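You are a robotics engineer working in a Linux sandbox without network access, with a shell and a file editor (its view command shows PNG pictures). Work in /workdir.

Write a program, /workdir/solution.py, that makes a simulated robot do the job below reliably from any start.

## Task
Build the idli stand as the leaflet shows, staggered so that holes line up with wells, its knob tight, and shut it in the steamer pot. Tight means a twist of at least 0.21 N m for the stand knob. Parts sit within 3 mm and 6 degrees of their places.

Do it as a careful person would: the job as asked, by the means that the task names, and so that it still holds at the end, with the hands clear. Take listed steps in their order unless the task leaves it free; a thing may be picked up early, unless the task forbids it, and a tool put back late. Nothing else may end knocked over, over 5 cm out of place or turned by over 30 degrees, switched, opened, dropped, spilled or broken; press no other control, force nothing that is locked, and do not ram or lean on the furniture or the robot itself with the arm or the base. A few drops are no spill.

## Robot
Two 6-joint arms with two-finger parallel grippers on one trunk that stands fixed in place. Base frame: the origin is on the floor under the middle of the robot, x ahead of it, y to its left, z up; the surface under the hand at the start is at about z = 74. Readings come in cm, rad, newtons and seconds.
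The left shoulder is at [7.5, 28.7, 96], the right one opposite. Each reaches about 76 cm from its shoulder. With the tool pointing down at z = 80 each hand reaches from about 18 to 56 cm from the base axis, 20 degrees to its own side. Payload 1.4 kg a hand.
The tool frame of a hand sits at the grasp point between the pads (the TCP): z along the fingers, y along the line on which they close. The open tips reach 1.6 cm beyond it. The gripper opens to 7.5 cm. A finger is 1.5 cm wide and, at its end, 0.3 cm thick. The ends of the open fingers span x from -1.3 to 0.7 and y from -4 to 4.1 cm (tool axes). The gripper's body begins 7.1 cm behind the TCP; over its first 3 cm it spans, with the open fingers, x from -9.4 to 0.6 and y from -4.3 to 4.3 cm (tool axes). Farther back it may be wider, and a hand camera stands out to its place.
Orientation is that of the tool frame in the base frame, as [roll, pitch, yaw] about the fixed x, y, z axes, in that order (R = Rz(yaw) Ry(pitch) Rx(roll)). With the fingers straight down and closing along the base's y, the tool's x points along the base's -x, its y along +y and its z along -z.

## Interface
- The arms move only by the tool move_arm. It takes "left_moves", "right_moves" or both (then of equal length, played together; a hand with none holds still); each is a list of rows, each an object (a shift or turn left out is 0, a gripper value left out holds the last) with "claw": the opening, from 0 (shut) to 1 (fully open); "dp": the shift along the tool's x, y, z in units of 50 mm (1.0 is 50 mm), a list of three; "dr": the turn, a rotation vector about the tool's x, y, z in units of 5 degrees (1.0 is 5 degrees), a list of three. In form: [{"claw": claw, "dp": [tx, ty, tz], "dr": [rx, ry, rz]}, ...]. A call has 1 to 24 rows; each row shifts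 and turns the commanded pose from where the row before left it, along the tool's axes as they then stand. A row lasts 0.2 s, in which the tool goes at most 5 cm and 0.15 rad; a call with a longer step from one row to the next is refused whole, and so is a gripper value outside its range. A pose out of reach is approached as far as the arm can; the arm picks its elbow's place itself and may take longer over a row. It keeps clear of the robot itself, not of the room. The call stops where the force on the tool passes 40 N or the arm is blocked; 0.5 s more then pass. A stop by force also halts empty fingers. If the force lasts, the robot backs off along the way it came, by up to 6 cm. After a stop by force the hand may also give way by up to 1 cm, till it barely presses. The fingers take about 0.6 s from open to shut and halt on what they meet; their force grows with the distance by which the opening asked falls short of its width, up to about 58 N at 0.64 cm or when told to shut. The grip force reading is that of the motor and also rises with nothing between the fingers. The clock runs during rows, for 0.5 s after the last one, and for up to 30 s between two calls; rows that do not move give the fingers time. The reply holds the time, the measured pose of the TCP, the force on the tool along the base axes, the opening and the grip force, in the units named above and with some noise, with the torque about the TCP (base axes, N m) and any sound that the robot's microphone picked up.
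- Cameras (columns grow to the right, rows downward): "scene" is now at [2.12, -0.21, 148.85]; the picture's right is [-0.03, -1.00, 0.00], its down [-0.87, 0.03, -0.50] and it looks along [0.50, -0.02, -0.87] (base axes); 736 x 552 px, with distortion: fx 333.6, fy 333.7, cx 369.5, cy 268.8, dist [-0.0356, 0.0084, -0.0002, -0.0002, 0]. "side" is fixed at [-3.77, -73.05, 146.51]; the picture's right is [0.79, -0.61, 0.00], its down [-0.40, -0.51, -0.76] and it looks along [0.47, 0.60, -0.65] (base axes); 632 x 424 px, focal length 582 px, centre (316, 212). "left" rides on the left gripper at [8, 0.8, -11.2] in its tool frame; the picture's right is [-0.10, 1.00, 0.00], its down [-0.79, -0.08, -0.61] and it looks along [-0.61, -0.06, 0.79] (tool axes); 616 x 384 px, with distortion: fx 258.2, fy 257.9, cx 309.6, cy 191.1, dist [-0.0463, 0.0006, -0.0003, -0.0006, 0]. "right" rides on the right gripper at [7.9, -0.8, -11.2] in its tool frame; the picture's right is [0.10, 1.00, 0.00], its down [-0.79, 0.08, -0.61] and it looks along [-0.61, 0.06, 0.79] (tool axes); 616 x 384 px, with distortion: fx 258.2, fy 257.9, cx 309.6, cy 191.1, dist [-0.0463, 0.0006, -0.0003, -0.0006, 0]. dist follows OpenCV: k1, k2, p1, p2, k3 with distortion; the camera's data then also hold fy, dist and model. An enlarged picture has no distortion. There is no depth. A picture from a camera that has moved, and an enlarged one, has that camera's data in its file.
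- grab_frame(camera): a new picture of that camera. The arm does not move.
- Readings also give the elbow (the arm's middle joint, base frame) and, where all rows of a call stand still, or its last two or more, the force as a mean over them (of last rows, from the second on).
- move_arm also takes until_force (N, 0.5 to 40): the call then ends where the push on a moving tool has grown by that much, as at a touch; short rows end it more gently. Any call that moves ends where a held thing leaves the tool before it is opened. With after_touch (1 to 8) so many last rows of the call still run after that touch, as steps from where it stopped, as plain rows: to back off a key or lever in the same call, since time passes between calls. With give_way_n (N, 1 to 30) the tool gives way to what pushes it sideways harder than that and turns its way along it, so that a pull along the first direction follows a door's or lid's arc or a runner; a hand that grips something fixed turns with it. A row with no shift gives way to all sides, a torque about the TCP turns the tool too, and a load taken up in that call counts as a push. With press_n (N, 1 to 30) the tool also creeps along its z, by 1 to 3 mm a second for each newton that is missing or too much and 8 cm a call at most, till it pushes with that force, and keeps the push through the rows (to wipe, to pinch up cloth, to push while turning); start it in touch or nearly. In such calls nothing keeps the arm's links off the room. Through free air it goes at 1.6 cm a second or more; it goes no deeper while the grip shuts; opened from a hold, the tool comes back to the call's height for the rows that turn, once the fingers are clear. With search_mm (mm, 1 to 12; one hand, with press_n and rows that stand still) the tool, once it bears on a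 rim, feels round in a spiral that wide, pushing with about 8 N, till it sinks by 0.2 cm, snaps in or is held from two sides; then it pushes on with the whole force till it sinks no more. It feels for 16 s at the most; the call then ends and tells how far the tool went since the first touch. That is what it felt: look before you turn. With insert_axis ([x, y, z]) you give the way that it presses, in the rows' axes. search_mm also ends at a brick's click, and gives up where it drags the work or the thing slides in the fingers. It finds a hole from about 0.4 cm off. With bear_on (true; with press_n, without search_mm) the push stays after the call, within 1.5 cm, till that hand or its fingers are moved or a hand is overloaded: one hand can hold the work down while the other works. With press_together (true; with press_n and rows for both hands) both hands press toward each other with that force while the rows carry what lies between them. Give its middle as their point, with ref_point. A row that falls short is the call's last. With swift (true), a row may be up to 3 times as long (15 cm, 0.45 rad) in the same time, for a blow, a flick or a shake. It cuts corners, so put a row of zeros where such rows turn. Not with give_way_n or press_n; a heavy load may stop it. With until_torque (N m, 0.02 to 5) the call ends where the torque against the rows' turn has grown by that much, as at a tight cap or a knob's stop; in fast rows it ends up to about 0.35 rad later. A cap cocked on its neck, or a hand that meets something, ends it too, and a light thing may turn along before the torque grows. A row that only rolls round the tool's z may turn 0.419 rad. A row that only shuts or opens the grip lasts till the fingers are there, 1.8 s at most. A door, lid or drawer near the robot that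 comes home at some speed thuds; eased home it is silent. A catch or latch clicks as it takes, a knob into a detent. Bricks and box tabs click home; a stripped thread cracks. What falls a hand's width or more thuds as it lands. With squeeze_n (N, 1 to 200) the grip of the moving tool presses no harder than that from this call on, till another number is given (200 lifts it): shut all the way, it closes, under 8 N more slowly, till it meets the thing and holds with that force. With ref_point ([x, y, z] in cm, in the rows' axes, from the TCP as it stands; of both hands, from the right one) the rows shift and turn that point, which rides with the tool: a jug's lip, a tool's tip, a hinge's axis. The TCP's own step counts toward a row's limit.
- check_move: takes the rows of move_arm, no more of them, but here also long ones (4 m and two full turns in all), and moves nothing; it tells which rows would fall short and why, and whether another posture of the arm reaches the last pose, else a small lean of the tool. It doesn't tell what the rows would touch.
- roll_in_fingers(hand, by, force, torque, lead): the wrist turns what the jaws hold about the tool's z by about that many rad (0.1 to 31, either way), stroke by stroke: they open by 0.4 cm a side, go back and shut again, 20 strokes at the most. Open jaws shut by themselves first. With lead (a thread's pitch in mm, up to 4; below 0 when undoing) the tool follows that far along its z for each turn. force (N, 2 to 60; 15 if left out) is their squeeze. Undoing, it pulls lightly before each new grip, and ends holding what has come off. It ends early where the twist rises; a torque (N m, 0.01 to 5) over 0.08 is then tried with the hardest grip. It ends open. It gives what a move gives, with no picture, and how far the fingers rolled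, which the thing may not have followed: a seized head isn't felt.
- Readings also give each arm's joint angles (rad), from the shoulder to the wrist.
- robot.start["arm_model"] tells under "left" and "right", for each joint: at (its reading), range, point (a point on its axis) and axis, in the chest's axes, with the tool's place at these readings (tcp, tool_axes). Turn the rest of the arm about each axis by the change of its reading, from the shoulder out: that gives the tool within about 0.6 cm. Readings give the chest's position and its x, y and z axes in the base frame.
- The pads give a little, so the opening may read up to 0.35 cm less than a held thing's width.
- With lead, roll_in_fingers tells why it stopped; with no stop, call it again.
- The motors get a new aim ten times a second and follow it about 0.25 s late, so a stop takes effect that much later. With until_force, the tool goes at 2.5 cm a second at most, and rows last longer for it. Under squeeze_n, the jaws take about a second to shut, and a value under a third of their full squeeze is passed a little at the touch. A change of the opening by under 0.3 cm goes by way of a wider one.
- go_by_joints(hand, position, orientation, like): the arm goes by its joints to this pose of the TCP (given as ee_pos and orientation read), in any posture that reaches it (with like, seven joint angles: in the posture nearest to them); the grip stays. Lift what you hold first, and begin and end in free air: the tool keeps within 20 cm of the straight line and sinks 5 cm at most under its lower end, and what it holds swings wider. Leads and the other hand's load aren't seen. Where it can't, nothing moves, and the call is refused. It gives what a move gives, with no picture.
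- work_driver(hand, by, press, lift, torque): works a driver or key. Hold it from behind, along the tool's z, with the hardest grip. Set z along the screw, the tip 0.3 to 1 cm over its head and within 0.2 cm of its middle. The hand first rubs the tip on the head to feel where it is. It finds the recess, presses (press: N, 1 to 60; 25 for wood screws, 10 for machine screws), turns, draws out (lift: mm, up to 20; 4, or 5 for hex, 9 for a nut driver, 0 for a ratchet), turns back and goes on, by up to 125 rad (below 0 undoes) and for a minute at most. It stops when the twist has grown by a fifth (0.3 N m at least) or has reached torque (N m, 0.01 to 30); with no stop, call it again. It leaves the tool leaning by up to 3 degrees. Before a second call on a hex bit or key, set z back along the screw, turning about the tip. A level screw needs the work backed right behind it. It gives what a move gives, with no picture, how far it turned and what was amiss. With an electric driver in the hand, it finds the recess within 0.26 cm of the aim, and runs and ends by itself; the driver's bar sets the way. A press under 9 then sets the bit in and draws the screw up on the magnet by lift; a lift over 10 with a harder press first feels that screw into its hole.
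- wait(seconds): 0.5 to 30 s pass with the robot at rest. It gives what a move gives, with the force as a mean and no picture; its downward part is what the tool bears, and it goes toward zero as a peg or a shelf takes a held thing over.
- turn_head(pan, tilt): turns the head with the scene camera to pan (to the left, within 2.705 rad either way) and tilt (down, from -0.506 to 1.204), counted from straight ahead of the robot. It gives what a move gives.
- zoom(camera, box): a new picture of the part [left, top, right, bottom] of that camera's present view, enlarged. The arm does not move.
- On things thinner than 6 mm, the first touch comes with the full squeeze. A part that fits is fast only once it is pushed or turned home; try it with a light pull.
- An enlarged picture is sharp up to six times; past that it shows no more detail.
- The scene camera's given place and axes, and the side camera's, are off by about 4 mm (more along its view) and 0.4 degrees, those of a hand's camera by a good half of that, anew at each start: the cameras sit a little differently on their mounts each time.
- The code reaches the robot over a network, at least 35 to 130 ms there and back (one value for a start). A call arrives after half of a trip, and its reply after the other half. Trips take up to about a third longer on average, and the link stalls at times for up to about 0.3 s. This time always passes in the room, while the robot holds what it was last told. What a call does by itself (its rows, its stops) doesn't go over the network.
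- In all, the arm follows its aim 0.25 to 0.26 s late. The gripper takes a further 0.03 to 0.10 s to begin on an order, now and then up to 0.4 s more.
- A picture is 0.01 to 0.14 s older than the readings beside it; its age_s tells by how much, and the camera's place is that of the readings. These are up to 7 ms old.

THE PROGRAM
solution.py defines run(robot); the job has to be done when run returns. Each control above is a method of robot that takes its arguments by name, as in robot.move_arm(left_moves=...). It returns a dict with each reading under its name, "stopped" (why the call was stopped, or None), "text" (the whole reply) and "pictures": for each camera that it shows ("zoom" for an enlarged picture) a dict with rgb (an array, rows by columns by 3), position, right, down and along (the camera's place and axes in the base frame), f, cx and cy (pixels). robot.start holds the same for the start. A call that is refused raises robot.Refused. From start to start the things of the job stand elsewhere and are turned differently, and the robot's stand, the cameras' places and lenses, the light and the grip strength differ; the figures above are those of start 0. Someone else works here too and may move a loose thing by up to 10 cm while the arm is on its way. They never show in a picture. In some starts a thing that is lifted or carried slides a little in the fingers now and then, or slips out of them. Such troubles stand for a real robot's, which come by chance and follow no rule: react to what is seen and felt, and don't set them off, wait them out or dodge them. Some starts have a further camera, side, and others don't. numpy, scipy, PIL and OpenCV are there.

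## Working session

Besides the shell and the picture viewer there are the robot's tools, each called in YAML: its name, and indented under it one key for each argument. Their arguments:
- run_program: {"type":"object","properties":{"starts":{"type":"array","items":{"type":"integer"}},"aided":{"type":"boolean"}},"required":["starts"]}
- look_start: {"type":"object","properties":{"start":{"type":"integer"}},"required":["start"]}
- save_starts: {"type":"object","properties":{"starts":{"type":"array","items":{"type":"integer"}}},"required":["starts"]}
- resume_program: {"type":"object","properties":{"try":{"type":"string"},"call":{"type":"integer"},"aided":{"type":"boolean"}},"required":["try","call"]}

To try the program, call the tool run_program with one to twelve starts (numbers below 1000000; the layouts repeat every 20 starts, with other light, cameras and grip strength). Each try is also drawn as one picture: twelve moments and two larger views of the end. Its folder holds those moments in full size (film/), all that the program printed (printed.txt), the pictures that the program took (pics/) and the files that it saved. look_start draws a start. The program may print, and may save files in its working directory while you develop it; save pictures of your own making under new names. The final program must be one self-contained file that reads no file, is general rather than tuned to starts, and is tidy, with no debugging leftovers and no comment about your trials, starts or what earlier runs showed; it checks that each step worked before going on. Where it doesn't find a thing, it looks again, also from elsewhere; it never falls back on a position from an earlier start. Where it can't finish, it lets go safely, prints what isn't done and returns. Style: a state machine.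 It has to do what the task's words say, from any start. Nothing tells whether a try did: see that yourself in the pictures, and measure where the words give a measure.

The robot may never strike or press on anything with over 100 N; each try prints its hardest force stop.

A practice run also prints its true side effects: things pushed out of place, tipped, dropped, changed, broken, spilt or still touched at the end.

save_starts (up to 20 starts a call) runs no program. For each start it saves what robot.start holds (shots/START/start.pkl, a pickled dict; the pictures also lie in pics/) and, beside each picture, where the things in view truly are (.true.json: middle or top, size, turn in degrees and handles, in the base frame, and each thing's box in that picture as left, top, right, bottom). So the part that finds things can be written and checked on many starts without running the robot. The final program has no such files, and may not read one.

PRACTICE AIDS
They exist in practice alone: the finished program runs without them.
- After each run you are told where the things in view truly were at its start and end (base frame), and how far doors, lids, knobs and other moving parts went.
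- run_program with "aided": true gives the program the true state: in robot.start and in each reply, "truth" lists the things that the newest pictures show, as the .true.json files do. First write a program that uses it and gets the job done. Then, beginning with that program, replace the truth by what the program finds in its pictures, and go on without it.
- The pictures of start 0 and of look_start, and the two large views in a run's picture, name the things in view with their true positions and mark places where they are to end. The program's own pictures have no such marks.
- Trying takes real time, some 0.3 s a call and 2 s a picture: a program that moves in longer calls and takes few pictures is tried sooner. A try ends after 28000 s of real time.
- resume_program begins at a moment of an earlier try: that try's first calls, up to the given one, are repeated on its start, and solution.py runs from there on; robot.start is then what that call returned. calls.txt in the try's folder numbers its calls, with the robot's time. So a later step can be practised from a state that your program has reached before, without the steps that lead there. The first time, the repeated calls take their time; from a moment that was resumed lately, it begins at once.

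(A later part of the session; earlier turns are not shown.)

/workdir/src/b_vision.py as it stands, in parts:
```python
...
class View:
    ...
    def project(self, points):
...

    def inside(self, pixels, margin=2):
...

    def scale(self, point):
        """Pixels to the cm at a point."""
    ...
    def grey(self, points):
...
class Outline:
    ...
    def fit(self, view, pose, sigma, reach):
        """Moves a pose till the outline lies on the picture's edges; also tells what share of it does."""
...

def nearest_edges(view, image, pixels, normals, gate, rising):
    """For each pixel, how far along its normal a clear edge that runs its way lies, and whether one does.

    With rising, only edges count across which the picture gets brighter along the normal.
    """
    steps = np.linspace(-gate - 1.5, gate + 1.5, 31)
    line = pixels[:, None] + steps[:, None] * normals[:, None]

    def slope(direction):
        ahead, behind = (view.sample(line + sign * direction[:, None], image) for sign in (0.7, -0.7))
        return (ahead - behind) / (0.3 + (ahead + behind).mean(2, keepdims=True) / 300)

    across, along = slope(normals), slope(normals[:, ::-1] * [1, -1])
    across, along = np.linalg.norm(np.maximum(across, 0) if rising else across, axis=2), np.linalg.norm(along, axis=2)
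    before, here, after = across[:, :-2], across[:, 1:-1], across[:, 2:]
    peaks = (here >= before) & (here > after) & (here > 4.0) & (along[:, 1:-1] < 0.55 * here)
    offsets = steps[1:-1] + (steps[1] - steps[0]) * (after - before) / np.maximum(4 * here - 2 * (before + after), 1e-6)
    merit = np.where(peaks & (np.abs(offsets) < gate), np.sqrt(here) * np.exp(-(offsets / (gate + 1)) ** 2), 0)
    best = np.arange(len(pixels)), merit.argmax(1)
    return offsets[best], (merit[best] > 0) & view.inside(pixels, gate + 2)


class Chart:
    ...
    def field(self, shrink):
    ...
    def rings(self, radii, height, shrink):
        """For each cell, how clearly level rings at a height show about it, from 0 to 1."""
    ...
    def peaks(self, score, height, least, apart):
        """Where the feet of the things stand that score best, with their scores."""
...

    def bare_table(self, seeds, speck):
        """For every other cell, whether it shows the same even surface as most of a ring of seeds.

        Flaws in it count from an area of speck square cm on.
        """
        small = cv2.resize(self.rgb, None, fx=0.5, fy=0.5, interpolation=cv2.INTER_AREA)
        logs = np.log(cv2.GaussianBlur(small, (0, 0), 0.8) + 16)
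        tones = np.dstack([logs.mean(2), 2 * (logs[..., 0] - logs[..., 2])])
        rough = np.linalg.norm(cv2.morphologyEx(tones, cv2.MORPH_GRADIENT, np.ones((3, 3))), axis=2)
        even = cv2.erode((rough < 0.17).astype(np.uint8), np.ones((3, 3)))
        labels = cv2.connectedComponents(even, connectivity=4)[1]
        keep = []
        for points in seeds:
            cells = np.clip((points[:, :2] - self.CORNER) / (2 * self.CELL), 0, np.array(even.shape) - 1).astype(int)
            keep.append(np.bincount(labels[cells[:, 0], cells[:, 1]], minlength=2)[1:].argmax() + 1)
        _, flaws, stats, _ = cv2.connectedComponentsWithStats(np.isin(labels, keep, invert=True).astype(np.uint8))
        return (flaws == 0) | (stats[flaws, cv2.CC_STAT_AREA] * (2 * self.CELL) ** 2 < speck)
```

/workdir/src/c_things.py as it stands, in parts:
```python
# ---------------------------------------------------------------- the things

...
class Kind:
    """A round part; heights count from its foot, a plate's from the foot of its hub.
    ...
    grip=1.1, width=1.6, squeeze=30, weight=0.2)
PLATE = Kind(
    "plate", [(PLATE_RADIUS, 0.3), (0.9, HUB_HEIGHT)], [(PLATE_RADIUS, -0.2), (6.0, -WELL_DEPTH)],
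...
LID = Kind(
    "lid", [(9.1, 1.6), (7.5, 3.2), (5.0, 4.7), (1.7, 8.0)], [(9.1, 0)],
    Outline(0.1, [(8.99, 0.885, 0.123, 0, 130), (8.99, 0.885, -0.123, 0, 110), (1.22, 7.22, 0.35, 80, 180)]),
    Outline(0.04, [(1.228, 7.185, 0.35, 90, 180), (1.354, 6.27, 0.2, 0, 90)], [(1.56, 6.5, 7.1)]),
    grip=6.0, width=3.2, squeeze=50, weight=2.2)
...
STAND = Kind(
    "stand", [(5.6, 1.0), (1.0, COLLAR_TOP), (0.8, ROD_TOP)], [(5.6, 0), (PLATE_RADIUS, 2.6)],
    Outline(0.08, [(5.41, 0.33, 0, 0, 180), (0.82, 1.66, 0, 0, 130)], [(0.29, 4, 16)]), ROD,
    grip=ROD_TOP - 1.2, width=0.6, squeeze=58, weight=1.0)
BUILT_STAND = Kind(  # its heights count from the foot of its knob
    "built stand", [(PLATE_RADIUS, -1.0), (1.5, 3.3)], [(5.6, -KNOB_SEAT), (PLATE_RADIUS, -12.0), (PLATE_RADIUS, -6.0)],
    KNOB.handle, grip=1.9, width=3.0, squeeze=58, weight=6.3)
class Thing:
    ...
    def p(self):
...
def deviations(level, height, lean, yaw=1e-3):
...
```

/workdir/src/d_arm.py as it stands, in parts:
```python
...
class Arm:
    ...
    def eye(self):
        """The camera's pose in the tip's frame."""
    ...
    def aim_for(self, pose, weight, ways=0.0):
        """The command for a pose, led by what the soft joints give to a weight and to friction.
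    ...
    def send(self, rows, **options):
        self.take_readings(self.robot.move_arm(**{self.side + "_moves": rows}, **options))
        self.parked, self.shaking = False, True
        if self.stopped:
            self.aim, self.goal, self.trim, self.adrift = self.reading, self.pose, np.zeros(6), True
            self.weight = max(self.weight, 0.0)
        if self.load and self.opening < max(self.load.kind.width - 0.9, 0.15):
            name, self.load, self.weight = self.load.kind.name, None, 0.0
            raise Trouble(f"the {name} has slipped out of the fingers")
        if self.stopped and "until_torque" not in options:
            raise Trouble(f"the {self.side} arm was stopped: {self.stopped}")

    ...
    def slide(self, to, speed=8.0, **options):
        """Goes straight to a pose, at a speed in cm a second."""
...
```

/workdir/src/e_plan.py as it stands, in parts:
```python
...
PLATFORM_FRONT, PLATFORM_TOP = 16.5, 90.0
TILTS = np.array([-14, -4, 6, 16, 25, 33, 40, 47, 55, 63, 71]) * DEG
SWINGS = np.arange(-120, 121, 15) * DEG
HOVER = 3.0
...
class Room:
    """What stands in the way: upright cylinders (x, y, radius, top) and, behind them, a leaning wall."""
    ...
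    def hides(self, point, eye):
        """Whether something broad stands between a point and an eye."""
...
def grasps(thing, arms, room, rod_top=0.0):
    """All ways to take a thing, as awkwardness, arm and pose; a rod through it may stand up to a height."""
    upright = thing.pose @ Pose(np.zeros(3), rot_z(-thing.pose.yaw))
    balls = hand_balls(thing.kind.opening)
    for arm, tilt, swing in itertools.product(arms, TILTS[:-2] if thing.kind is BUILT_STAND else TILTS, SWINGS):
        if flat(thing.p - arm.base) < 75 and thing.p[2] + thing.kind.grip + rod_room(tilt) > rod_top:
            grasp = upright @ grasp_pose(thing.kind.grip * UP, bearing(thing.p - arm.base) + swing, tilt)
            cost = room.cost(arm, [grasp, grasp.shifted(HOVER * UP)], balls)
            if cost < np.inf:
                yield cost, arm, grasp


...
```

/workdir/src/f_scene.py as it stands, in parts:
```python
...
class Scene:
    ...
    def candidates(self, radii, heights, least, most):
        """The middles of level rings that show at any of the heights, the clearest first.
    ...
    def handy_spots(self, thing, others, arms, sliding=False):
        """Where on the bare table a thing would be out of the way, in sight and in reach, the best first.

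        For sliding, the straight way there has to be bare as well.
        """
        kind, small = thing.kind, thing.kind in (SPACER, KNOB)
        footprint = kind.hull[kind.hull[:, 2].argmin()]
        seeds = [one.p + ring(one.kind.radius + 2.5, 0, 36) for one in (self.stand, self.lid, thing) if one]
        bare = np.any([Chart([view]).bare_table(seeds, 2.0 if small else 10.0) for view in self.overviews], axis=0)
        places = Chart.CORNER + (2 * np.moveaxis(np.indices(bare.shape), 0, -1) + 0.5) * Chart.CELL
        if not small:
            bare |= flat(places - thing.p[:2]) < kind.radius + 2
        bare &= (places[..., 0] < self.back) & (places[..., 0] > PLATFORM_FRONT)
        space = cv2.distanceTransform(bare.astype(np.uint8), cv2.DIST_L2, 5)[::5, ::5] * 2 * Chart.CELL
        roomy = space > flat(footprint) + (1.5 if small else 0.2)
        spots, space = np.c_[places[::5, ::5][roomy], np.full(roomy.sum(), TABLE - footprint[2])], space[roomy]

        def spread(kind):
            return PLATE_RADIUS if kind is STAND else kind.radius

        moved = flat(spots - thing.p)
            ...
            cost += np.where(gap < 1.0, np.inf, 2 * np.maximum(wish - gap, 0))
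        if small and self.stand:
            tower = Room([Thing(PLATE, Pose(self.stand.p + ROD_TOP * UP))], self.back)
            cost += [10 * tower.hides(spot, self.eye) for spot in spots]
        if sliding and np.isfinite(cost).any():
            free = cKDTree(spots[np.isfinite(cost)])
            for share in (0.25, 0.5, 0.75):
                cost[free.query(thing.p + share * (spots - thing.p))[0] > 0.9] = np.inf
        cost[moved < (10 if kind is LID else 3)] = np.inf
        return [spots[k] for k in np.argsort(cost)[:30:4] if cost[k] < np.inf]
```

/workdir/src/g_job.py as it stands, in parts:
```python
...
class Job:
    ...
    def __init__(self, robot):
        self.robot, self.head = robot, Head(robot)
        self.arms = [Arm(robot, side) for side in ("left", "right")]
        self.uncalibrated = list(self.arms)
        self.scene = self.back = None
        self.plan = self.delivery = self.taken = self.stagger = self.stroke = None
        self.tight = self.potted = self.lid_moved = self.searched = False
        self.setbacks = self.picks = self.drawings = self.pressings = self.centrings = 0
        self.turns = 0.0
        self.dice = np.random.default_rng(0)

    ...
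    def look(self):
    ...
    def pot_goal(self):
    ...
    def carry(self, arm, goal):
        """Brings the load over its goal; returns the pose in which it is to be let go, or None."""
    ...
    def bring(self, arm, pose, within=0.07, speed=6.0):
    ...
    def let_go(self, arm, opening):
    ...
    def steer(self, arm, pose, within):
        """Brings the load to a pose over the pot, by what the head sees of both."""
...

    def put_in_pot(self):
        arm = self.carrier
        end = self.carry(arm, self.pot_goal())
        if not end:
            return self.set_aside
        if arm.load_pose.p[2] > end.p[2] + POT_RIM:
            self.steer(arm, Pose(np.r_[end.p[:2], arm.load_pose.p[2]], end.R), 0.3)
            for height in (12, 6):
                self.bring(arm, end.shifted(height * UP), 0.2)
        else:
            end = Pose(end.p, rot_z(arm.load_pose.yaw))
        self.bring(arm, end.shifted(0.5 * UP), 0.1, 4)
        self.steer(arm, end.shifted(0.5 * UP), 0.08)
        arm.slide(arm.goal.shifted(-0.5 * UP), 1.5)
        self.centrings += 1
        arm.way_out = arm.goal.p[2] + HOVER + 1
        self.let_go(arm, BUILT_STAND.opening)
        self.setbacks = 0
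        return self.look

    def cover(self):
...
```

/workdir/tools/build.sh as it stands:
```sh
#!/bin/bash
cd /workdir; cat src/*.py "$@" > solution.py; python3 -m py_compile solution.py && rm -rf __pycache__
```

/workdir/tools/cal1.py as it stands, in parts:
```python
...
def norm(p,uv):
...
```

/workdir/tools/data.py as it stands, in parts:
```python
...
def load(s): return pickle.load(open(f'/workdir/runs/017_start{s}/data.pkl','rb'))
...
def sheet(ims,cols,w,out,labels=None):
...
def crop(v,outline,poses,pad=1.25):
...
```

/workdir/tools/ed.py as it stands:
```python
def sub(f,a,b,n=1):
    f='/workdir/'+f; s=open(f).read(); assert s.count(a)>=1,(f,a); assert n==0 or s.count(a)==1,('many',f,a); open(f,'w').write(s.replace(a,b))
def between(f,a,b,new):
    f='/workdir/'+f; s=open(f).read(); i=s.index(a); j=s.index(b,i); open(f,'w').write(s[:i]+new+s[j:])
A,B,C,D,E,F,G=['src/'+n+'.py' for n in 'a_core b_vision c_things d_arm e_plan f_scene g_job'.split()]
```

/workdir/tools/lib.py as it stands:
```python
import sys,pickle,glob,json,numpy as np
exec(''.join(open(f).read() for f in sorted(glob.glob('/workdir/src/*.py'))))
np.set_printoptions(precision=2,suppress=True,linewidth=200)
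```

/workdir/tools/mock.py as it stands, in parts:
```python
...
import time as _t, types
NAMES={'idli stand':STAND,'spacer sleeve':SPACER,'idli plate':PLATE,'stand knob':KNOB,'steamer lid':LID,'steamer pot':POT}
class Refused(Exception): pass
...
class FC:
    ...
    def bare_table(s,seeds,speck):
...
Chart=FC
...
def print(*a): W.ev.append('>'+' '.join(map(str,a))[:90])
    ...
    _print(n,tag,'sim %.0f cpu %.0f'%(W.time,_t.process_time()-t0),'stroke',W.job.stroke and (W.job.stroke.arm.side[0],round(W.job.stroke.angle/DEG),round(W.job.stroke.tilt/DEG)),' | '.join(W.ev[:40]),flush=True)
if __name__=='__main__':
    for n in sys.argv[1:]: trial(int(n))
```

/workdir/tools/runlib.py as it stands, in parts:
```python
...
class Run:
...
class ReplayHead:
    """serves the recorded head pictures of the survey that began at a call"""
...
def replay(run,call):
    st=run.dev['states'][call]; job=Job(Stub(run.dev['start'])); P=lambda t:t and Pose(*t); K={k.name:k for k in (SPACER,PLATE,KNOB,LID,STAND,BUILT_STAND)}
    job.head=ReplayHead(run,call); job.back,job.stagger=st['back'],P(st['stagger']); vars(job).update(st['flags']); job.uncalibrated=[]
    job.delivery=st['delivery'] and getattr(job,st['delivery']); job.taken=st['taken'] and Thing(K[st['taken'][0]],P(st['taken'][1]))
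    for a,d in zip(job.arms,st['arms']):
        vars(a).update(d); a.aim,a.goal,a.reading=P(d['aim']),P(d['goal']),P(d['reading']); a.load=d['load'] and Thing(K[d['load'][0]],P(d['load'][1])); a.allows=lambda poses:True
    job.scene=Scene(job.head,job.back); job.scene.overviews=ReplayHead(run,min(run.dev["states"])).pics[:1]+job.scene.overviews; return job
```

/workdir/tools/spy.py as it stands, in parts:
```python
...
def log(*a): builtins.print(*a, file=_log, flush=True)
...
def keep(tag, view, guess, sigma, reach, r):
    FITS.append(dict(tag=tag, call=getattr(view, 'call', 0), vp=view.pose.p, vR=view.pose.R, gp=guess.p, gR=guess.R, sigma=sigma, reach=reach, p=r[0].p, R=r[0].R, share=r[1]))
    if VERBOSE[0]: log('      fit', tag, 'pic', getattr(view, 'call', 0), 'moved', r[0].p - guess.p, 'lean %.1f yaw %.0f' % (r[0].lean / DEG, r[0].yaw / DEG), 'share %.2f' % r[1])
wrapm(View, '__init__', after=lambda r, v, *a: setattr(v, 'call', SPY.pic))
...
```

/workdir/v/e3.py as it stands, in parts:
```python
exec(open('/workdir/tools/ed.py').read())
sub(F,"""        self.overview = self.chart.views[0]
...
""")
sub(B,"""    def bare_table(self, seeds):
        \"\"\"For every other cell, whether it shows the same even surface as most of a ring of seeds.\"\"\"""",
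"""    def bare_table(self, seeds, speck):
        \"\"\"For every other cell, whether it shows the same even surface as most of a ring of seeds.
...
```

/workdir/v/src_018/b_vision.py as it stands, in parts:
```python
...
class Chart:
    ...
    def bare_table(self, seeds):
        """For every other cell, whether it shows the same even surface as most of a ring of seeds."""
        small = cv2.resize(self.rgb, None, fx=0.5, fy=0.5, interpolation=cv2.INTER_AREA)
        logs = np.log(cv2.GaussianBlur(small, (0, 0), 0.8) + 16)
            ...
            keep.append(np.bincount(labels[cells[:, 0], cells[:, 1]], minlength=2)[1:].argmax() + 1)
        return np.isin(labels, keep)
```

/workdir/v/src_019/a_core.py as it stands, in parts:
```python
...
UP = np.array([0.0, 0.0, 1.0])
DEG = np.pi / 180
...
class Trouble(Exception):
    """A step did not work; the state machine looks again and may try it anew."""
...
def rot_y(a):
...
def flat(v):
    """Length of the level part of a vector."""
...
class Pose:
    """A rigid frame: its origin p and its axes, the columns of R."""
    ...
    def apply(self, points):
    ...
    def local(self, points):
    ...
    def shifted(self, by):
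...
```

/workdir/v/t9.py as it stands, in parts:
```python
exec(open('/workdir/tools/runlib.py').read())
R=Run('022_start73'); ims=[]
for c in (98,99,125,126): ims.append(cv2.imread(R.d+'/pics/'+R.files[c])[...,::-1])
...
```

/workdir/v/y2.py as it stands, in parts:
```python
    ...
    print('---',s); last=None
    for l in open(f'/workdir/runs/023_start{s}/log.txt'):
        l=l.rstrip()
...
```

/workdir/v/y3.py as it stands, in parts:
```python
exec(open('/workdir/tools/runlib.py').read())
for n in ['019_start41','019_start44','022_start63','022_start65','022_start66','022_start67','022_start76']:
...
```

```bash
cd /workdir && cat > v/y4.py <<'E'
exec(open('/workdir/tools/runlib.py').read())
import re
def truths(n):
    out={}
    for l in open(f'/workdir/runs/{n}/log.txt'):
        if 'TRUTH' in l: out[int(l.split()[1])]=eval(l[l.index('['):])
    return out
def surveys(n):
    r=Run(n); T=truths(n)
    for c in sorted(r.dev['states']):
        later=[k for k in T if k>c]
        if later and min(later)<c+30: yield r,c,T[min(later)]
if __name__=='__main__':
    ims=[];lab=[]
    for s in (81,85,88,97):
        seen=set()
        for r,c,T in surveys(f'023_start{s}'):
            for t in T:
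                if t[0]=='spacer sleeve' and 60<t[3]<120 and tuple(t[1]) not in seen:
                    seen.add(tuple(t[1])); H=ReplayHead(r,c); p=np.array(t[1])
                    for v in sorted([v for v in H.pics if v.inside(v.project(p),20)],key=lambda v:-v.focal[0])[:1]+[v for v in H.pics[1:4] if v.inside(v.project(p),20)][:1]:
                        cpx=v.project(p); k=240/(7*v.scale(p)); M=np.array([[k,0,120-k*cpx[0]],[0,k,120-k*cpx[1]]])
                        ims.append(cv2.warpAffine(v.rgb,M,(240,240),flags=cv2.INTER_CUBIC)); lab.append(f'{s}/{c} y{t[2]:.0f} {v.scale(p):.0f}px')
    r=Run('022_start73'); print(sorted(r.dev['states']))
    sheet(ims,6,240,'v/a.png',lab)
E
python3 v/y4.py; grep -n "spacer" runs/022_start73/log.txt | head -20 | cut -c1-150
```

```text
[72, 97, 124, 202, 237, 273, 307, 343, 374, 406, 469, 532]
2:    scene tiers 0 top_spacer False covered False plates 4 spacers 3 knob True
7:       spacer [ 59.99 -10.96  74.2 ] yaw 0 lean 0.1
8:       spacer [ 37.53 -10.44  74.2 ] yaw -0 lean 0.0
9:       spacer [33.   -4.92 74.2 ] yaw -0 lean 0.0
14:    scene tiers 0 top_spacer False covered False plates 4 spacers 3 knob True
18:       spacer [ 61.03 -10.5   74.2 ] yaw 0 lean 0.1
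19:       spacer [38.33 -9.96 74.2 ] yaw -0 lean 0.0
20:       spacer [33.77 -4.41 74.2 ] yaw -0 lean 0.0
44:    scene tiers 0 top_spacer False covered False plates 4 spacers 3 knob True
58:    scene tiers 0 top_spacer False covered False plates 4 spacers 3 knob True
70:    scene tiers 0 top_spacer False covered False plates 4 spacers 3 knob True
74:    scene tiers 0 top_spacer False covered False plates 4 spacers 3 knob True
75:    scene tiers 0 top_spacer False covered False plates 4 spacers 3 knob True
76:    scene tiers 0 top_spacer False covered False plates 4 spacers 3 knob True
77:    scene tiers 0 top_spacer False covered False plates 4 spacers 3 knob True
78:    scene tiers 0 top_spacer False covered False plates 4 spacers 3 knob True
79:    scene tiers 0 top_spacer False covered False plates 4 spacers 3 knob True
80:    scene tiers 0 top_spacer False covered False plates 4 spacers 3 knob True
81:    scene tiers 0 top_spacer False covered False plates 4 spacers 3 knob True
82:    scene tiers 0 top_spacer False covered False plates 4 spacers 3 knob True
```

View /workdir/v/a.png

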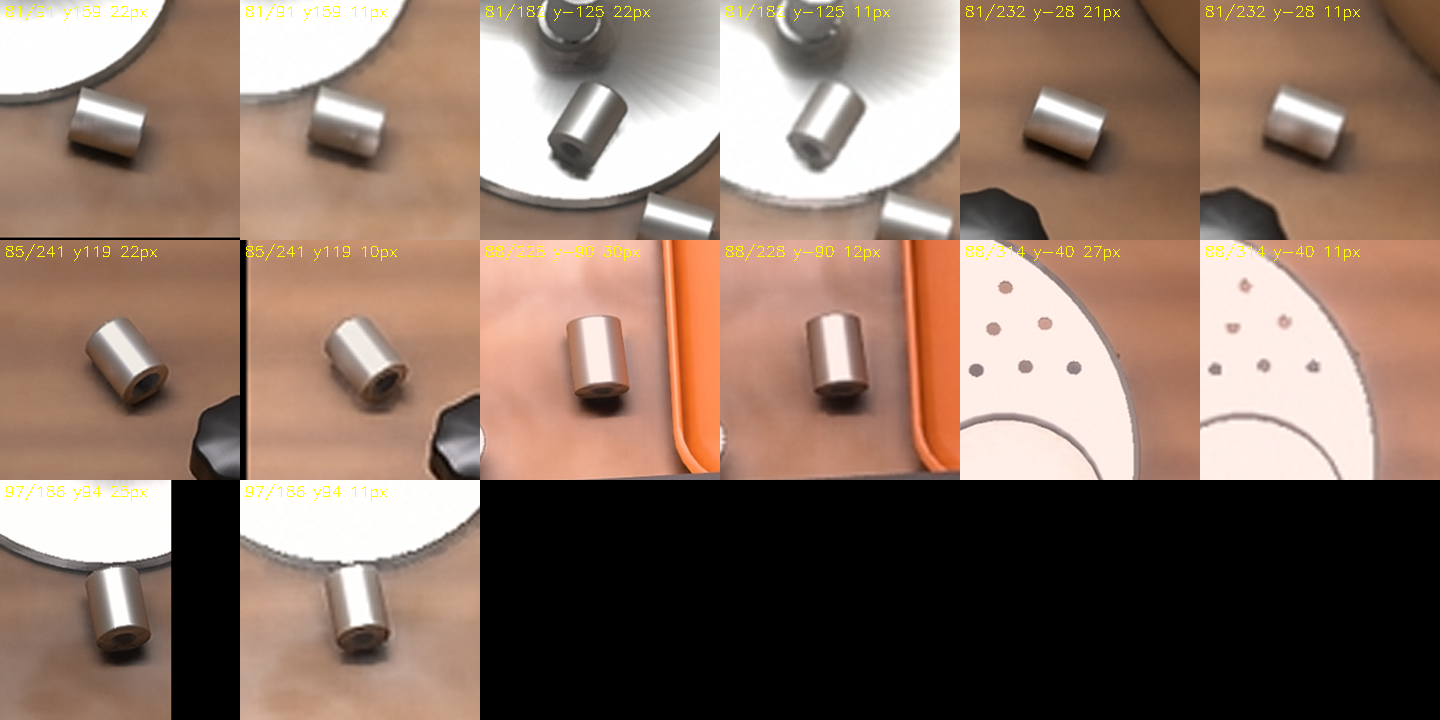

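```bash
cd /workdir && cp -r src v/src_023 && cat > v/ed1.py <<'E'
exec(open('/workdir/tools/ed.py').read())
# bare map: flaws are judged after the union
sub(B,'''    def bare_table(self, seeds, speck):
        """For every other cell, whether it shows the same even surface as most of a ring of seeds.

        Flaws in it count from an area of speck square cm on.
        """
''','''    def bare_table(self, seeds):
        """For every other cell, whether it shows the same even surface as most of a ring of seeds."""
''')
sub(B,'''        _, flaws, stats, _ = cv2.connectedComponentsWithStats(np.isin(labels, keep, invert=True).astype(np.uint8))
        return (flaws == 0) | (stats[flaws, cv2.CC_STAT_AREA] * (2 * self.CELL) ** 2 < speck)
''','''        return np.isin(labels, keep)

    def specks(self):
        """For every other cell, how much a patch the size of a spacer stands out from what is round it."""
        small = cv2.resize(self.rgb, None, fx=0.5, fy=0.5, interpolation=cv2.INTER_AREA)
        ground = cv2.medianBlur(small.astype(np.uint8), 25)
        odd = np.minimum(np.linalg.norm(np.log((small + 16) / (ground + 16.0)), axis=2) / 0.4, 1)
        return cv2.GaussianBlur(odd, (0, 0), 2.5) - cv2.GaussianBlur(odd, (0, 0), 8)
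''')
sub(F,'''        bare = np.any([Chart([view]).bare_table(seeds, 2.0 if small else 10.0) for view in self.overviews], axis=0)
''','''        bare = np.any([Chart([view]).bare_table(seeds) for view in self.overviews], axis=0)
''')
sub(F,'''        bare &= (places[..., 0] < self.back)''','''        _, flaws, stats, _ = cv2.connectedComponentsWithStats((~bare).astype(np.uint8))
        bare |= stats[flaws, cv2.CC_STAT_AREA] * (2 * Chart.CELL) ** 2 < (2 if small else 10)
        bare &= (places[..., 0] < self.back)''')
sub(F,'cost[moved < (10 if kind is LID else 3)] = np.inf','cost[moved < (10 if kind is LID and self.lacks_small_parts else 3)] = np.inf')
# stop with a load
sub(D,'''        if self.stopped:
            self.aim, self.goal, self.trim, self.adrift = self.reading, self.pose, np.zeros(6), True
            self.weight = max(self.weight, 0.0)
        if self.load and self.opening < max(self.load.kind.width - 0.9, 0.15):
            name, self.load, self.weight = self.load.kind.name, None, 0.0
            raise Trouble(f"the {name} has slipped out of the fingers")
''','''        lost = self.load if self.load and self.opening < max(self.load.kind.width - 0.9, 0.15) else None
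        if lost:
            self.load, self.weight = None, 0.0
        if self.stopped:
            self.goal, self.trim, self.weight, self.adrift = self.pose, np.zeros(6), max(self.weight, 0.0), True
            self.aim = self.aim_for(self.goal, self.weight)
        if lost:
            raise Trouble(f"the {lost.kind.name} has slipped out of the fingers")
''')
# pot lead
sub(G,'''        self.turns = 0.0
        self.dice''','''        self.turns, self.lead = 0.0, np.array([0.12, 0.0, 0.0])
        self.dice''')
sub(G,'''    def put_in_pot(self):
        arm = self.carrier
        end = self.carry(arm, self.pot_goal())
        if not end:
            return self.set_aside
''','''    def put_in_pot(self):
        """Lowers the stand into the pot; the soft arm shifts as it lets go, so it aims off by the last miss."""
        arm = self.carrier
        end = self.carry(arm, self.pot_goal())
        if not end:
            return self.set_aside
''')
sub(G,'''        self.bring(arm, end.shifted(0.5 * UP), 0.1, 4)
        self.steer(arm, end.shifted(0.5 * UP), 0.08)
        arm.slide(arm.goal.shifted(-0.5 * UP), 1.5)
        self.centrings += 1
        arm.way_out = arm.goal.p[2] + HOVER + 1
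        self.let_go(arm, BUILT_STAND.opening)
        self.setbacks = 0
        return self.look
''','''        end = end.shifted(self.lead + 0.5 * UP)
        self.bring(arm, end, 0.1, 4)
        self.steer(arm, end, 0.08)
        arm.slide(arm.goal.shifted(-0.5 * UP), 1.5)
        self.centrings += 1
        arm.way_out = arm.goal.p[2] + HOVER + 1
        self.let_go(arm, BUILT_STAND.opening)
        self.setbacks = 0
        following = self.look()
        if self.scene.potted:
            self.lead[:2] += 0.8 * np.clip(self.scene.pot.p - self.scene.stand.p, -0.4, 0.4)[:2]
        return following
''')
sub(E,'''    for arm, tilt, swing in itertools.product(arms, TILTS[:-2] if thing.kind is BUILT_STAND else TILTS, SWINGS):
''','''    for arm, tilt, swing in itertools.product(arms, HEAVY_TILTS if thing.kind is BUILT_STAND else TILTS, SWINGS):
''')
sub(E,'''SWINGS = np''','''HEAVY_TILTS = np.array([6, 16, 25, 33, 40, 46, 49, 52]) * DEG  # beyond these the wrist gives too much
SWINGS = np''')
E
python3 v/ed1.py && tools/build.sh && cat > v/y5.py <<'E'
exec(open('/workdir/v/y4.py').read().split("if __name__")[0])
cases=[]
for s in (81,85,88,97):
    for r,c,T in surveys(f'023_start{s}'):
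        L=[np.array(t[1]) for t in T if t[0]=='spacer sleeve' and 60<t[3]<120]
        if L: cases.append((f'023_start{s}',r,c,L))
for n,r,c,L in cases:
    job=replay(r,c); sc=job.scene
    P=[(s,p) for s,p in sc.chart.peaks(sc.chart.specks(),0.9,0.1,2) if PLATFORM_FRONT<p[0]<sc.back and abs(p[1])<70]
    room=sc.room()
    P=[(s,p) for s,p in P if not Room([t for t in sc.things if t.kind is not STAND],sc.back).hides(p+UP,sc.chart.eye) and all(flat(p-t.p)>1.5 for t in sc.things)]
    out=[]
    for q in L:
        k=[i for i,(s,p) in enumerate(P) if flat(p-q)<1.6]
        out.append((k[0],round(float(P[k[0]][0]),2),(P[k[0]][1]-q)[:2].round(1).tolist()) if k else None)
    print(n,c,len(P),out,[round(float(s),2) for s,p in P[:8]])
E
python3 v/y5.py; cat tools/mock.py | head -60
```

```text
"""logic test without pictures: perfect arm, perfect vision"""
exec(open('/workdir/tools/lib.py').read())
import time as _t, types
NAMES={'idli stand':STAND,'spacer sleeve':SPACER,'idli plate':PLATE,'stand knob':KNOB,'steamer lid':LID,'steamer pot':POT}
class Refused(Exception): pass
class World:
    def __init__(s,n):
        s.start=pickle.load(open(f'/workdir/shots/{n}/start.pkl','rb')); s.Refused=Refused
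        T={}
        for f in glob.glob(f'/workdir/shots/{n}/pics/*.true.json'):
            for t in json.load(open(f))['things']: T[(t['name'],*t['centre'])]=t
        s.T=list(T.values())
        s.loose=[Thing(NAMES[t['name']],Pose([*t['centre'][:2],t['foot_top_z'][1]-HUB_HEIGHT if t['name']=='idli plate' else min(t['foot_top_z'][0],74.4)],rot_z((t['yaw']+30*(t['name']=='idli plate'))*DEG))) for t in s.T if t['name'] in NAMES]
        g=lambda k:[t for t in s.loose if t.kind is k]
        s.stand,s.pot,s.lid=g(STAND)[0],g(POT)[0],g(LID)[0]; s.lid.pose.p[2]=74
        s.missing=4-len(g(SPACER))
        for i in range(s.missing): s.loose.append(Thing(SPACER,Pose(s.lid.p+[3,2,0])))
        s.on=[]; s.held={}; s.time=0; s.screwed=0; s.ev=[]; s.hook=None
        s.cmd={a:Pose(s.start[a+'_ee_pos'],Rotation.from_euler('xyz',s.start[a+'_orientation']).as_matrix()) for a in('left','right')}
        s.w={'left':7.5,'right':7.5}; s.gripknob=False; s.press=False
    def reply(s):
        r=dict(stopped=None,text='')
        for a,c in s.cmd.items():
            r.update({a+'_ee_pos':c.p,a+'_orientation':Rotation.from_matrix(c.R).as_euler('xyz'),a+'_gripper_width':s.w[a],a+'_force':[0,0,0],a+'_wrist_torque':[0,0,0.48 if s.job.arms[a=='right'].weight<-10 else 0.07],a+'_joint angles':[0]*7})
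        return r
    def turn_head(s,**k): pass
    def check_move(s,**k): return dict(text='ok')
    def move_arm(s,left_moves=None,right_moves=None,**k):
        a='left' if left_moves else 'right'; rows=left_moves or right_moves; arm=s.job.arms[a=='right']; s.time+=0.6+0.2*len(rows); assert len(rows)<=24
        for r in rows:
            dp=np.array(r.get('dp',[0,0,0.]))*5; dr=np.array(r.get('dr',[0,0,0.]))*5*DEG; assert np.linalg.norm(dp)<=5 and np.linalg.norm(dr)<=.15
            old=s.cmd[a]; s.cmd[a]=old@Pose(dp,from_rotvec(dr)); q=arm_joints(arm.base,s.cmd[a]); m=min((q-JOINT_LOW).min(),(JOINT_HIGH-q).min())
            if m<-0.01: s.ev.append('JOINT LIMIT %s %s'%(a,np.round(q,2)))
            tip=arm.true_tcp(s.cmd[a],arm.error)@Pose(TIP)
            if s.gripknob:
                d=-wrap(bearing(s.cmd[a].R[:,1])-bearing(old.R[:,1])); s.screwed+=d
                if s.screwed>12*np.pi:
                    for t in s.on: t.pose.R=rot_z(-d)@t.pose.R
            if 'claw' in r:
                s.time+=0.6
                if r['claw']==0 and a not in s.held:
                    c=[t for t in s.loose+s.on if t.kind is not POT and np.linalg.norm(t.pose.apply(t.kind.grip*UP)-tip.p)<1.3]
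                    t=c[0] if c else None; s.w[a]=t.kind.width-0.15 if t else 0
                    if t and t.kind is KNOB and t in s.on:
                        if s.job.tight or s.job.state_name=='pick': t=s.stand
                        else: s.gripknob=True; t=None
                    if t: s.held[a]=[(x,tip.inverse()@x.pose) for x in [t]+(s.on if t is s.stand else [])]
                elif r['claw']>0:
                    s.w[a]=r['claw']*7.5; s.gripknob=False
                    if a in s.held:
                        t=s.held.pop(a)[0][0]; z=t.p[2]
                        if t is s.stand:
                            f=74+0.4*(flat(t.p-s.pot.p)<1)
                            for x in [t]+s.on: x.pose.p[2]+=f-z
                        elif flat(t.p-s.stand.p)<0.4 and t is not s.lid:
                            if t not in s.on:
                                t.pose.p[2]=75.6+sum(x.kind.body[-1][1] for x in s.on); s.loose.remove(t); s.on.append(t)
                        elif t.kind is not PLATE: t.pose.p[2]=74+14.7*(flat(t.p-s.pot.p)<1)
                        t.pose.R=rot_z(t.pose.yaw)
                        s.ev.append('%s%s t%.0f drop%.1f%s'%(a[0],t.kind.name[:5],stance(arm,tip)[4]/DEG,z-t.p[2],'' if t in s.on or flat(t.p-s.pot.p)<1 else ' ASIDE%s'%np.round(t.p[:2])))Traceback (most recent call last):
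  File "/workdir/v/y5.py", line 8, in <module>
    job=replay(r,c); sc=job.scene
  File "<string>", line 40, in replay
AttributeError: 'Job' object has no attribute 'dropper'
```

```bash
cd /workdir && sed -i "s/job.delivery=st\['delivery'\] and getattr(job,st\['delivery'\]);/job.delivery=st['delivery'] and getattr(job,st['delivery'],None);/" tools/runlib.py && python3 v/y5.py
```

```text
023_start81 91 121 [(3, 0.42, [-1.0, 0.4])] [0.45, 0.43, 0.42, 0.42, 0.42, 0.42, 0.41, 0.41]
023_start81 125 121 [(5, 0.42, [-1.0, 0.6])] [0.44, 0.43, 0.42, 0.42, 0.42, 0.42, 0.41, 0.41]
023_start81 155 122 [(3, 0.42, [-1.0, 0.6])] [0.46, 0.43, 0.42, 0.42, 0.42, 0.42, 0.42, 0.42]
023_start81 182 119 [None, (2, 0.42, [-1.0, 0.4])] [0.46, 0.43, 0.42, 0.42, 0.42, 0.42, 0.42, 0.42]
023_start81 209 118 [None, (45, 0.38, [-1.2, 0.6])] [0.46, 0.43, 0.42, 0.42, 0.42, 0.42, 0.42, 0.41]
023_start81 232 121 [None, (10, 0.41, [-1.0, 0.4]), (2, 0.43, [0.0, 0.5])] [0.46, 0.43, 0.43, 0.42, 0.42, 0.42, 0.42, 0.42]
023_start81 256 122 [None, (33, 0.39, [-1.2, 0.4]), (1, 0.44, [0.0, 0.5])] [0.46, 0.44, 0.42, 0.42, 0.42, 0.42, 0.42, 0.42]
023_start85 241 173 [(1, 0.46, [-0.9, -0.2])] [0.47, 0.46, 0.46, 0.46, 0.45, 0.44, 0.43, 0.42]
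023_start85 269 171 [(1, 0.46, [-0.9, -0.2])] [0.47, 0.46, 0.46, 0.46, 0.46, 0.45, 0.43, 0.42]
023_start88 228 98 [(52, 0.34, [-0.7, 0.3])] [0.45, 0.45, 0.43, 0.41, 0.41, 0.41, 0.41, 0.4]
023_start88 255 104 [(51, 0.34, [-0.7, 0.3])] [0.45, 0.44, 0.43, 0.41, 0.41, 0.41, 0.41, 0.4]
023_start88 284 99 [(47, 0.34, [-0.7, 0.3])] [0.5, 0.46, 0.45, 0.43, 0.42, 0.41, 0.41, 0.41]
023_start88 314 102 [(48, 0.35, [-0.7, 0.3]), None] [0.5, 0.47, 0.46, 0.42, 0.42, 0.41, 0.41, 0.41]
023_start88 342 106 [(51, 0.35, [-0.7, 0.3]), None] [0.5, 0.47, 0.46, 0.42, 0.42, 0.42, 0.42, 0.41]
023_start97 186 166 [(1, 0.47, [-1.4, 0.3])] [0.49, 0.47, 0.46, 0.45, 0.44, 0.44, 0.44, 0.43]
023_start97 215 169 [(1, 0.48, [-1.4, 0.3])] [0.5, 0.48, 0.47, 0.45, 0.44, 0.44, 0.44, 0.44]
023_start97 244 166 [(1, 0.47, [-1.4, 0.3])] [0.49, 0.47, 0.46, 0.45, 0.44, 0.44, 0.44, 0.43]
023_start97 272 175 [(1, 0.47, [-1.4, 0.3])] [0.5, 0.47, 0.46, 0.45, 0.44, 0.44, 0.44, 0.43]
```

```bash
cd /workdir && cat > v/y5.py <<'E'
exec(open('/workdir/v/y4.py').read().split("if __name__")[0])
cases=[]
for s,cs in ((81,(91,232)),(85,(241,)),(88,(228,)),(97,(186,))):
    for r,c,T in surveys(f'023_start{s}'):
        L=[np.array(t[1]) for t in T if t[0]=='spacer sleeve' and 60<t[3]<120]
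        if c in cs: cases.append((f'023_start{s}',r,c,L))
def hess(m,s):
    g=cv2.GaussianBlur(m,(0,0),s); xx,yy,xy=(cv2.Sobel(g,-1,*o,scale=.25) for o in((2,0),(0,2),(1,1)))
    return -s*s*((xx+yy)/2+np.hypot((xx-yy)/2,xy))
def dets(ch):
    small = cv2.resize(ch.rgb, None, fx=0.5, fy=0.5, interpolation=cv2.INTER_AREA)
    ground = cv2.medianBlur(small.astype(np.uint8), 25)
    odd = np.minimum(np.linalg.norm(np.log((small + 16) / (ground + 16.0)), axis=2) / 0.4, 1)
    yield 'hess4',hess(odd,4)
    yield 'rings',ch.rings([.8,.95,1.1],.9,1)
    yield 'rings2',ch.rings([.9,1.1],.9,2)
    e=cv2.resize(np.abs(ch.field(1)).astype(np.float32),None,fx=.5,fy=.5,interpolation=cv2.INTER_AREA)
    yield 'edge',hess(e,4.5)
    f=ch.field(1).astype(np.complex64); G=lambda m:cv2.GaussianBlur(m,(0,0),8)
    iso=G(np.abs(f))-np.hypot(G(f.real),G(f.imag)); yield 'iso',iso
    yield 'hess*ring',np.sqrt(np.maximum(hess(odd,4),0)*np.maximum(cv2.GaussianBlur(ch.rings([.9,1.1],.9,2),(0,0),2),0))
for n,r,c,L in cases:
  job=replay(r,c); sc=job.scene
  for name,score in dets(sc.chart):
    P=[(s,p) for s,p in sc.chart.peaks(score,0.9,0.02,2) if PLATFORM_FRONT<p[0]<sc.back and abs(p[1])<70][:300]
    P=[(s,p) for s,p in P if not Room([t for t in sc.things if t.kind is not STAND],sc.back).hides(p+UP,sc.chart.eye) and all(flat(p-t.p)>1.5 for t in sc.things)]
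    out=[]
    for q in L:
        k=[i for i,(s,p) in enumerate(P) if flat(p-q)<1.7]
        out.append((k[0],round(float(P[k[0]][0]),2),(P[k[0]][1]-q)[:2].round(1).tolist()) if k else None)
    print(n[4:],c,name,out,[round(float(s),2) for s,p in P[:8]])
E
python3 v/y5.py
```

```text
start81 91 hess4 [(1, 0.18, [-1.0, 0.2])] [0.18, 0.18, 0.17, 0.16, 0.15, 0.13, 0.13, 0.13]
start81 91 rings [(2, 0.4, [-0.9, 0.8])] [0.43, 0.43, 0.4, 0.4, 0.36, 0.35, 0.35, 0.33]
start81 91 rings2 [(4, 0.43, [-1.0, 0.6])] [0.49, 0.49, 0.44, 0.43, 0.43, 0.41, 0.39, 0.38]
start81 91 edge [(0, 0.16, [0.4, 0.8])] [0.16, 0.16, 0.13, 0.13, 0.12, 0.12, 0.12, 0.12]
start81 91 iso [(2, 0.48, [-0.9, -0.5])] [0.64, 0.58, 0.48, 0.47, 0.47, 0.47, 0.44, 0.4]
start81 91 hess*ring [(0, 0.2, [-1.0, 0.6])] [0.2, 0.18, 0.15, 0.14, 0.1, 0.1, 0.1, 0.1]
start81 232 hess4 [(92, 0.03, [-0.5, -1.2]), (2, 0.18, [-1.0, 0.4]), (1, 0.18, [-0.9, 0.3])] [0.18, 0.18, 0.18, 0.16, 0.16, 0.15, 0.14, 0.14]
start81 232 rings [(14, 0.31, [-0.5, 0.7]), (2, 0.41, [-0.9, 0.8]), (1, 0.43, [-0.0, 0.5])] [0.43, 0.43, 0.41, 0.39, 0.38, 0.37, 0.37, 0.36]
start81 232 rings2 [(5, 0.37, [-0.5, -1.6]), (2, 0.44, [-1.0, 0.6]), (0, 0.5, [0.0, 0.5])] [0.5, 0.49, 0.44, 0.44, 0.42, 0.37, 0.37, 0.37]
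start81 232 edge [(15, 0.09, [1.1, 0.0]), (1, 0.17, [-1.0, 0.4]), (0, 0.2, [-0.7, 0.5])] [0.2, 0.17, 0.14, 0.12, 0.12, 0.12, 0.12, 0.12]
start81 232 iso [(4, 0.59, [-1.0, 1.1]), (7, 0.49, [-0.9, -0.5]), (8, 0.48, [-1.0, -0.5])] [0.79, 0.76, 0.64, 0.62, 0.59, 0.51, 0.5, 0.49]
start81 232 hess*ring [(17, 0.08, [-0.7, -1.4]), (0, 0.21, [-1.0, 0.6]), (1, 0.19, [-0.1, 0.5])] [0.21, 0.19, 0.18, 0.13, 0.12, 0.11, 0.1, 0.1]
start85 241 hess4 [(4, 0.17, [-1.1, -0.2])] [0.22, 0.2, 0.17, 0.17, 0.17, 0.16, 0.16, 0.15]
start85 241 rings [(3, 0.4, [-0.0, 0.2])] [0.5, 0.48, 0.41, 0.4, 0.38, 0.33, 0.33, 0.33]
start85 241 rings2 [(2, 0.46, [0.0, 0.2])] [0.49, 0.48, 0.46, 0.42, 0.41, 0.4, 0.38, 0.37]
start85 241 edge [(0, 0.17, [-0.9, 0.2])] [0.17, 0.15, 0.14, 0.13, 0.13, 0.13, 0.12, 0.12]
start85 241 iso [(2, 0.63, [-1.4, -0.4])] [0.77, 0.7, 0.63, 0.62, 0.57, 0.56, 0.56, 0.53]
start85 241 hess*ring [(3, 0.16, [-0.2, 0.2])] [0.19, 0.18, 0.16, 0.16, 0.14, 0.11, 0.11, 0.11]
start88 228 hess4 [(7, 0.13, [-0.5, 0.5])] [0.19, 0.15, 0.15, 0.14, 0.14, 0.13, 0.13, 0.13]
start88 228 rings [(1, 0.39, [-0.8, 0.2])] [0.44, 0.39, 0.35, 0.34, 0.32, 0.32, 0.29, 0.29]
start88 228 rings2 [(2, 0.39, [-0.9, 0.1])] [0.49, 0.41, 0.39, 0.37, 0.34, 0.33, 0.32, 0.32]
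start88 228 edge [(0, 0.16, [-0.9, 0.3])] [0.16, 0.15, 0.15, 0.14, 0.14, 0.13, 0.12, 0.11]
start88 228 iso [(0, 0.69, [-1.2, 0.1])] [0.69, 0.53, 0.51, 0.44, 0.44, 0.43, 0.42, 0.42]
start88 228 hess*ring [(0, 0.15, [-0.7, 0.3])] [0.15, 0.11, 0.1, 0.1, 0.09, 0.09, 0.09, 0.08]
start97 186 hess4 [(3, 0.18, [-1.6, 0.1])] [0.24, 0.21, 0.2, 0.18, 0.18, 0.18, 0.17, 0.16]
start97 186 rings [(8, 0.34, [-1.2, 0.2])] [0.44, 0.44, 0.43, 0.39, 0.39, 0.35, 0.35, 0.35]
start97 186 rings2 [(12, 0.37, [-1.4, 0.3])] [0.56, 0.47, 0.47, 0.44, 0.43, 0.4, 0.4, 0.39]
start97 186 edge [(0, 0.16, [0.4, 0.3])] [0.16, 0.15, 0.14, 0.14, 0.12, 0.12, 0.12, 0.12]
start97 186 iso [(7, 0.6, [-1.5, 0.3])] [0.68, 0.65, 0.65, 0.64, 0.61, 0.6, 0.6, 0.6]
start97 186 hess*ring [(1, 0.18, [-1.6, 0.3])] [0.25, 0.18, 0.17, 0.14, 0.14, 0.14, 0.13, 0.13]
```

```bash
cd /workdir && cat > v/ed2.py <<'E'
exec(open('/workdir/tools/ed.py').read())
between(B,'''    def specks(self):''','''# ---------------------------------------------------------------- the things''' if False else '''        return cv2.GaussianBlur(odd, (0, 0), 2.5)''','@@')
sub(B,'''
@@        return cv2.GaussianBlur(odd, (0, 0), 2.5) - cv2.GaussianBlur(odd, (0, 0), 8)
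''','')
sub(B,'''def nearest_edges(''','''class LyingOutline(Outline):
    """The edges of a sleeve that lies along the x axis of its frame, about the origin."""

    def __init__(self, grain, radius, length, turns=(0.0,)):
        super().__init__(grain, [(radius, length / 2, 0, 0, 180), (radius, -length / 2, 0, 0, 85)],
                         [(radius, -0.45 * length, 0.45 * length)] * 2)
        self.turns = turns

    def seen_from(self, eye):
        axes = rot_y(np.copysign(np.pi / 2, eye[0]))
        return [vectors @ axes.T for vectors in super().seen_from(eye @ axes)]


def nearest_edges(''')
sub(C,'''PLATE = Kind(''','''LYING_SPACER = Kind(  # its heights count from its middle
    "lying spacer", [(1.25, 0.8)], [(1.2, -0.76)],
    LyingOutline(0.06, 0.78, 1.98, np.arange(-90, 90, 10) * DEG), LyingOutline(0.05, 0.78, 1.98),
    grip=-0.55, width=1.6, squeeze=30, weight=0.2)
PLATE = Kind(''')
E
python3 v/ed2.py && tools/build.sh && tail -30 src/b_vision.py | head -40 && cat > v/y6.py <<'E'
exec(open('/workdir/v/y4.py').read().split("if __name__")[0])
cases=[]
for s,cs in ((81,(91,232)),(85,(241,)),(88,(228,)),(97,(186,)),(82,(87,)),(91,(93,))):
    for r,c,T in surveys(f'023_start{s}'):
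        L=[np.array(t[1]) for t in T if t[0]=='spacer sleeve' and 60<t[3]<120]
        if c in cs or (not L and c==min(r.dev['states'])): cases.append((f'023_start{s}',r,c,L))
r=Run('022_start73'); cases.append(('022_start73',r,97,[]))
def feats(v,pose):
    e=pose.local(v.pose.p); a0=np.arctan2(e[1],e[2]); A=a0+np.linspace(-1.05,1.05,11); X=np.linspace(-.7,.7,7)
    g=v.grey(pose.apply([[x,.78*np.sin(a),.78*np.cos(a)] for a in A for x in X])).reshape(11,7)
    return g.mean(1).std()/(g.mean()+10), (g-g.mean(1,keepdims=True)).std()/(g.mean()+10)
ims=[];lab=[]
for n,r,c,L in cases:
    job=replay(r,c); sc=job.scene; stand=sc.stand; sc.stand=None
    for k,m in enumerate(sc.candidates([.8,.95,1.1],[.9],.28,16)):
        v=max(sc.chart.views[1:],key=lambda v:min(*v.project(m),*(v.size-v.project(m))))
        pose,share=LYING_SPACER.outline.fit(v,Pose(m),deviations(.6,.05,.002,.1),1.6)
        true=any(flat(pose.p-q)<1 for q in L); f=feats(v,pose)
        if true or share>.55:
            print(n,c,k,'TRUE' if true else '    ',pose.p.round(1),round(pose.yaw/DEG),'share %.2f'%share,np.round(f,2))
            ims.append(crop(v,LYING_SPACER.outline,[pose],2.5)); lab.append('%d %.2f %.2f %.2f'%(true,share,*f))
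sheet(ims,10,140,'v/a.png',lab)
E
python3 v/y6.py
```

```text
        kernel = weight / weight.sum() * np.exp(2j * np.arctan2(rows, cols))
        field = self.field(shrink)
        return sum(cv2.filter2D(part(field), -1, part(kernel), borderType=cv2.BORDER_CONSTANT)
                   for part in (np.real, np.imag))

    def peaks(self, score, height, least, apart):
        """Where the feet of the things stand that score best, with their scores."""
        shrink = self.SHAPE[0] / len(score)
        size = int(apart / (self.CELL * shrink)) | 1
        cells = np.argwhere((score > least) & (score == cv2.dilate(score, np.ones((size, size)))))
        places = self.CORNER + ((cells + 0.5) * shrink - 0.5) * self.CELL
        places = self.eye[:2] + (places - self.eye[:2]) / self.swell(height)
        return sorted(((score[tuple(cell)], np.r_[place, TABLE]) for cell, place in zip(cells, places)),
                      key=lambda peak: -peak[0])

    def bare_table(self, seeds):
        """For every other cell, whether it shows the same even surface as most of a ring of seeds."""
        small = cv2.resize(self.rgb, None, fx=0.5, fy=0.5, interpolation=cv2.INTER_AREA)
        logs = np.log(cv2.GaussianBlur(small, (0, 0), 0.8) + 16)
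        tones = np.dstack([logs.mean(2), 2 * (logs[..., 0] - logs[..., 2])])
        rough = np.linalg.norm(cv2.morphologyEx(tones, cv2.MORPH_GRADIENT, np.ones((3, 3))), axis=2)
        even = cv2.erode((rough < 0.17).astype(np.uint8), np.ones((3, 3)))
        labels = cv2.connectedComponents(even, connectivity=4)[1]
        keep = []
        for points in seeds:
            cells = np.clip((points[:, :2] - self.CORNER) / (2 * self.CELL), 0, np.array(even.shape) - 1).astype(int)
            keep.append(np.bincount(labels[cells[:, 0], cells[:, 1]], minlength=2)[1:].argmax() + 1)
        return np.isin(labels, keep)


023_start81 65 11      [ 40.  -37.5  74.9] -81 share 0.59 [0.18 0.04]
023_start81 91 4 TRUE [ 37.9 -15.6  74.9] 75 share 0.45 [0.63 0.09]
023_start81 232 1 TRUE [ 42.7 -24.8  74.9] 62 share 0.74 [0.52 0.06]
023_start81 232 3 TRUE [ 37.9 -15.6  74.9] 74 share 0.43 [0.65 0.08]
023_start81 232 6      [ 48.6 -13.3  74.9] -18 share 0.57 [0.03 0.08]
023_start81 232 8 TRUE [ 41.7 -13.6  74.9] -34 share 0.80 [0.37 0.03]
023_start85 66 4      [23.  -6.2 74.9] -90 share 0.58 [0.04 0.01]
023_start85 241 4 TRUE [51.7 -8.1 74.9] 33 share 0.58 [0.45 0.06]
023_start85 241 5      [23.  -6.2 74.9] -90 share 0.55 [0.04 0.02]
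023_start85 241 12 TRUE [51.7 -8.2 74.9] 34 share 0.57 [0.45 0.07]
023_start88 228 2 TRUE [ 22.4 -12.8  74.9] 0 share 0.84 [0.38 0.01]
023_start88 228 3 TRUE [ 22.4 -12.8  74.9] 0 share 0.81 [0.38 0.01]
023_start97 67 5      [22.6 -9.1 74.9] -3 share 0.59 [0.04 0.1 ]
023_start97 67 9      [22.4 -9.1 74.9] 0 share 0.58 [0.03 0.08]
023_start97 67 13      [22.3  9.1 74.9] 1 share 0.61 [0.06 0.06]
023_start97 186 7      [22.6 -9.1 74.9] 0 share 0.62 [0.04 0.09]
023_start97 186 8 TRUE [ 39.7 -10.8  74.9] 4 share 0.74 [0.4  0.02]
023_start97 186 10      [22.4 -9.1 74.9] 0 share 0.57 [0.02 0.08]
023_start97 186 14      [22.3  9.1 74.9] 1 share 0.55 [0.06 0.07]
023_start97 186 15      [ 44.8 -38.1  74.9] -81 share 0.57 [0.25 0.06]
023_start82 63 13      [20.7 44.5 74.9] -91 share 0.61 [0.05 0.02]
023_start91 66 10      [ 55.3 -12.6  74.9] 78 share 0.73 [0.02 0.01]
022_start73 97 2      [ 40.7 -43.7  74.9] 45 share 0.55 [0.34 0.01]
```

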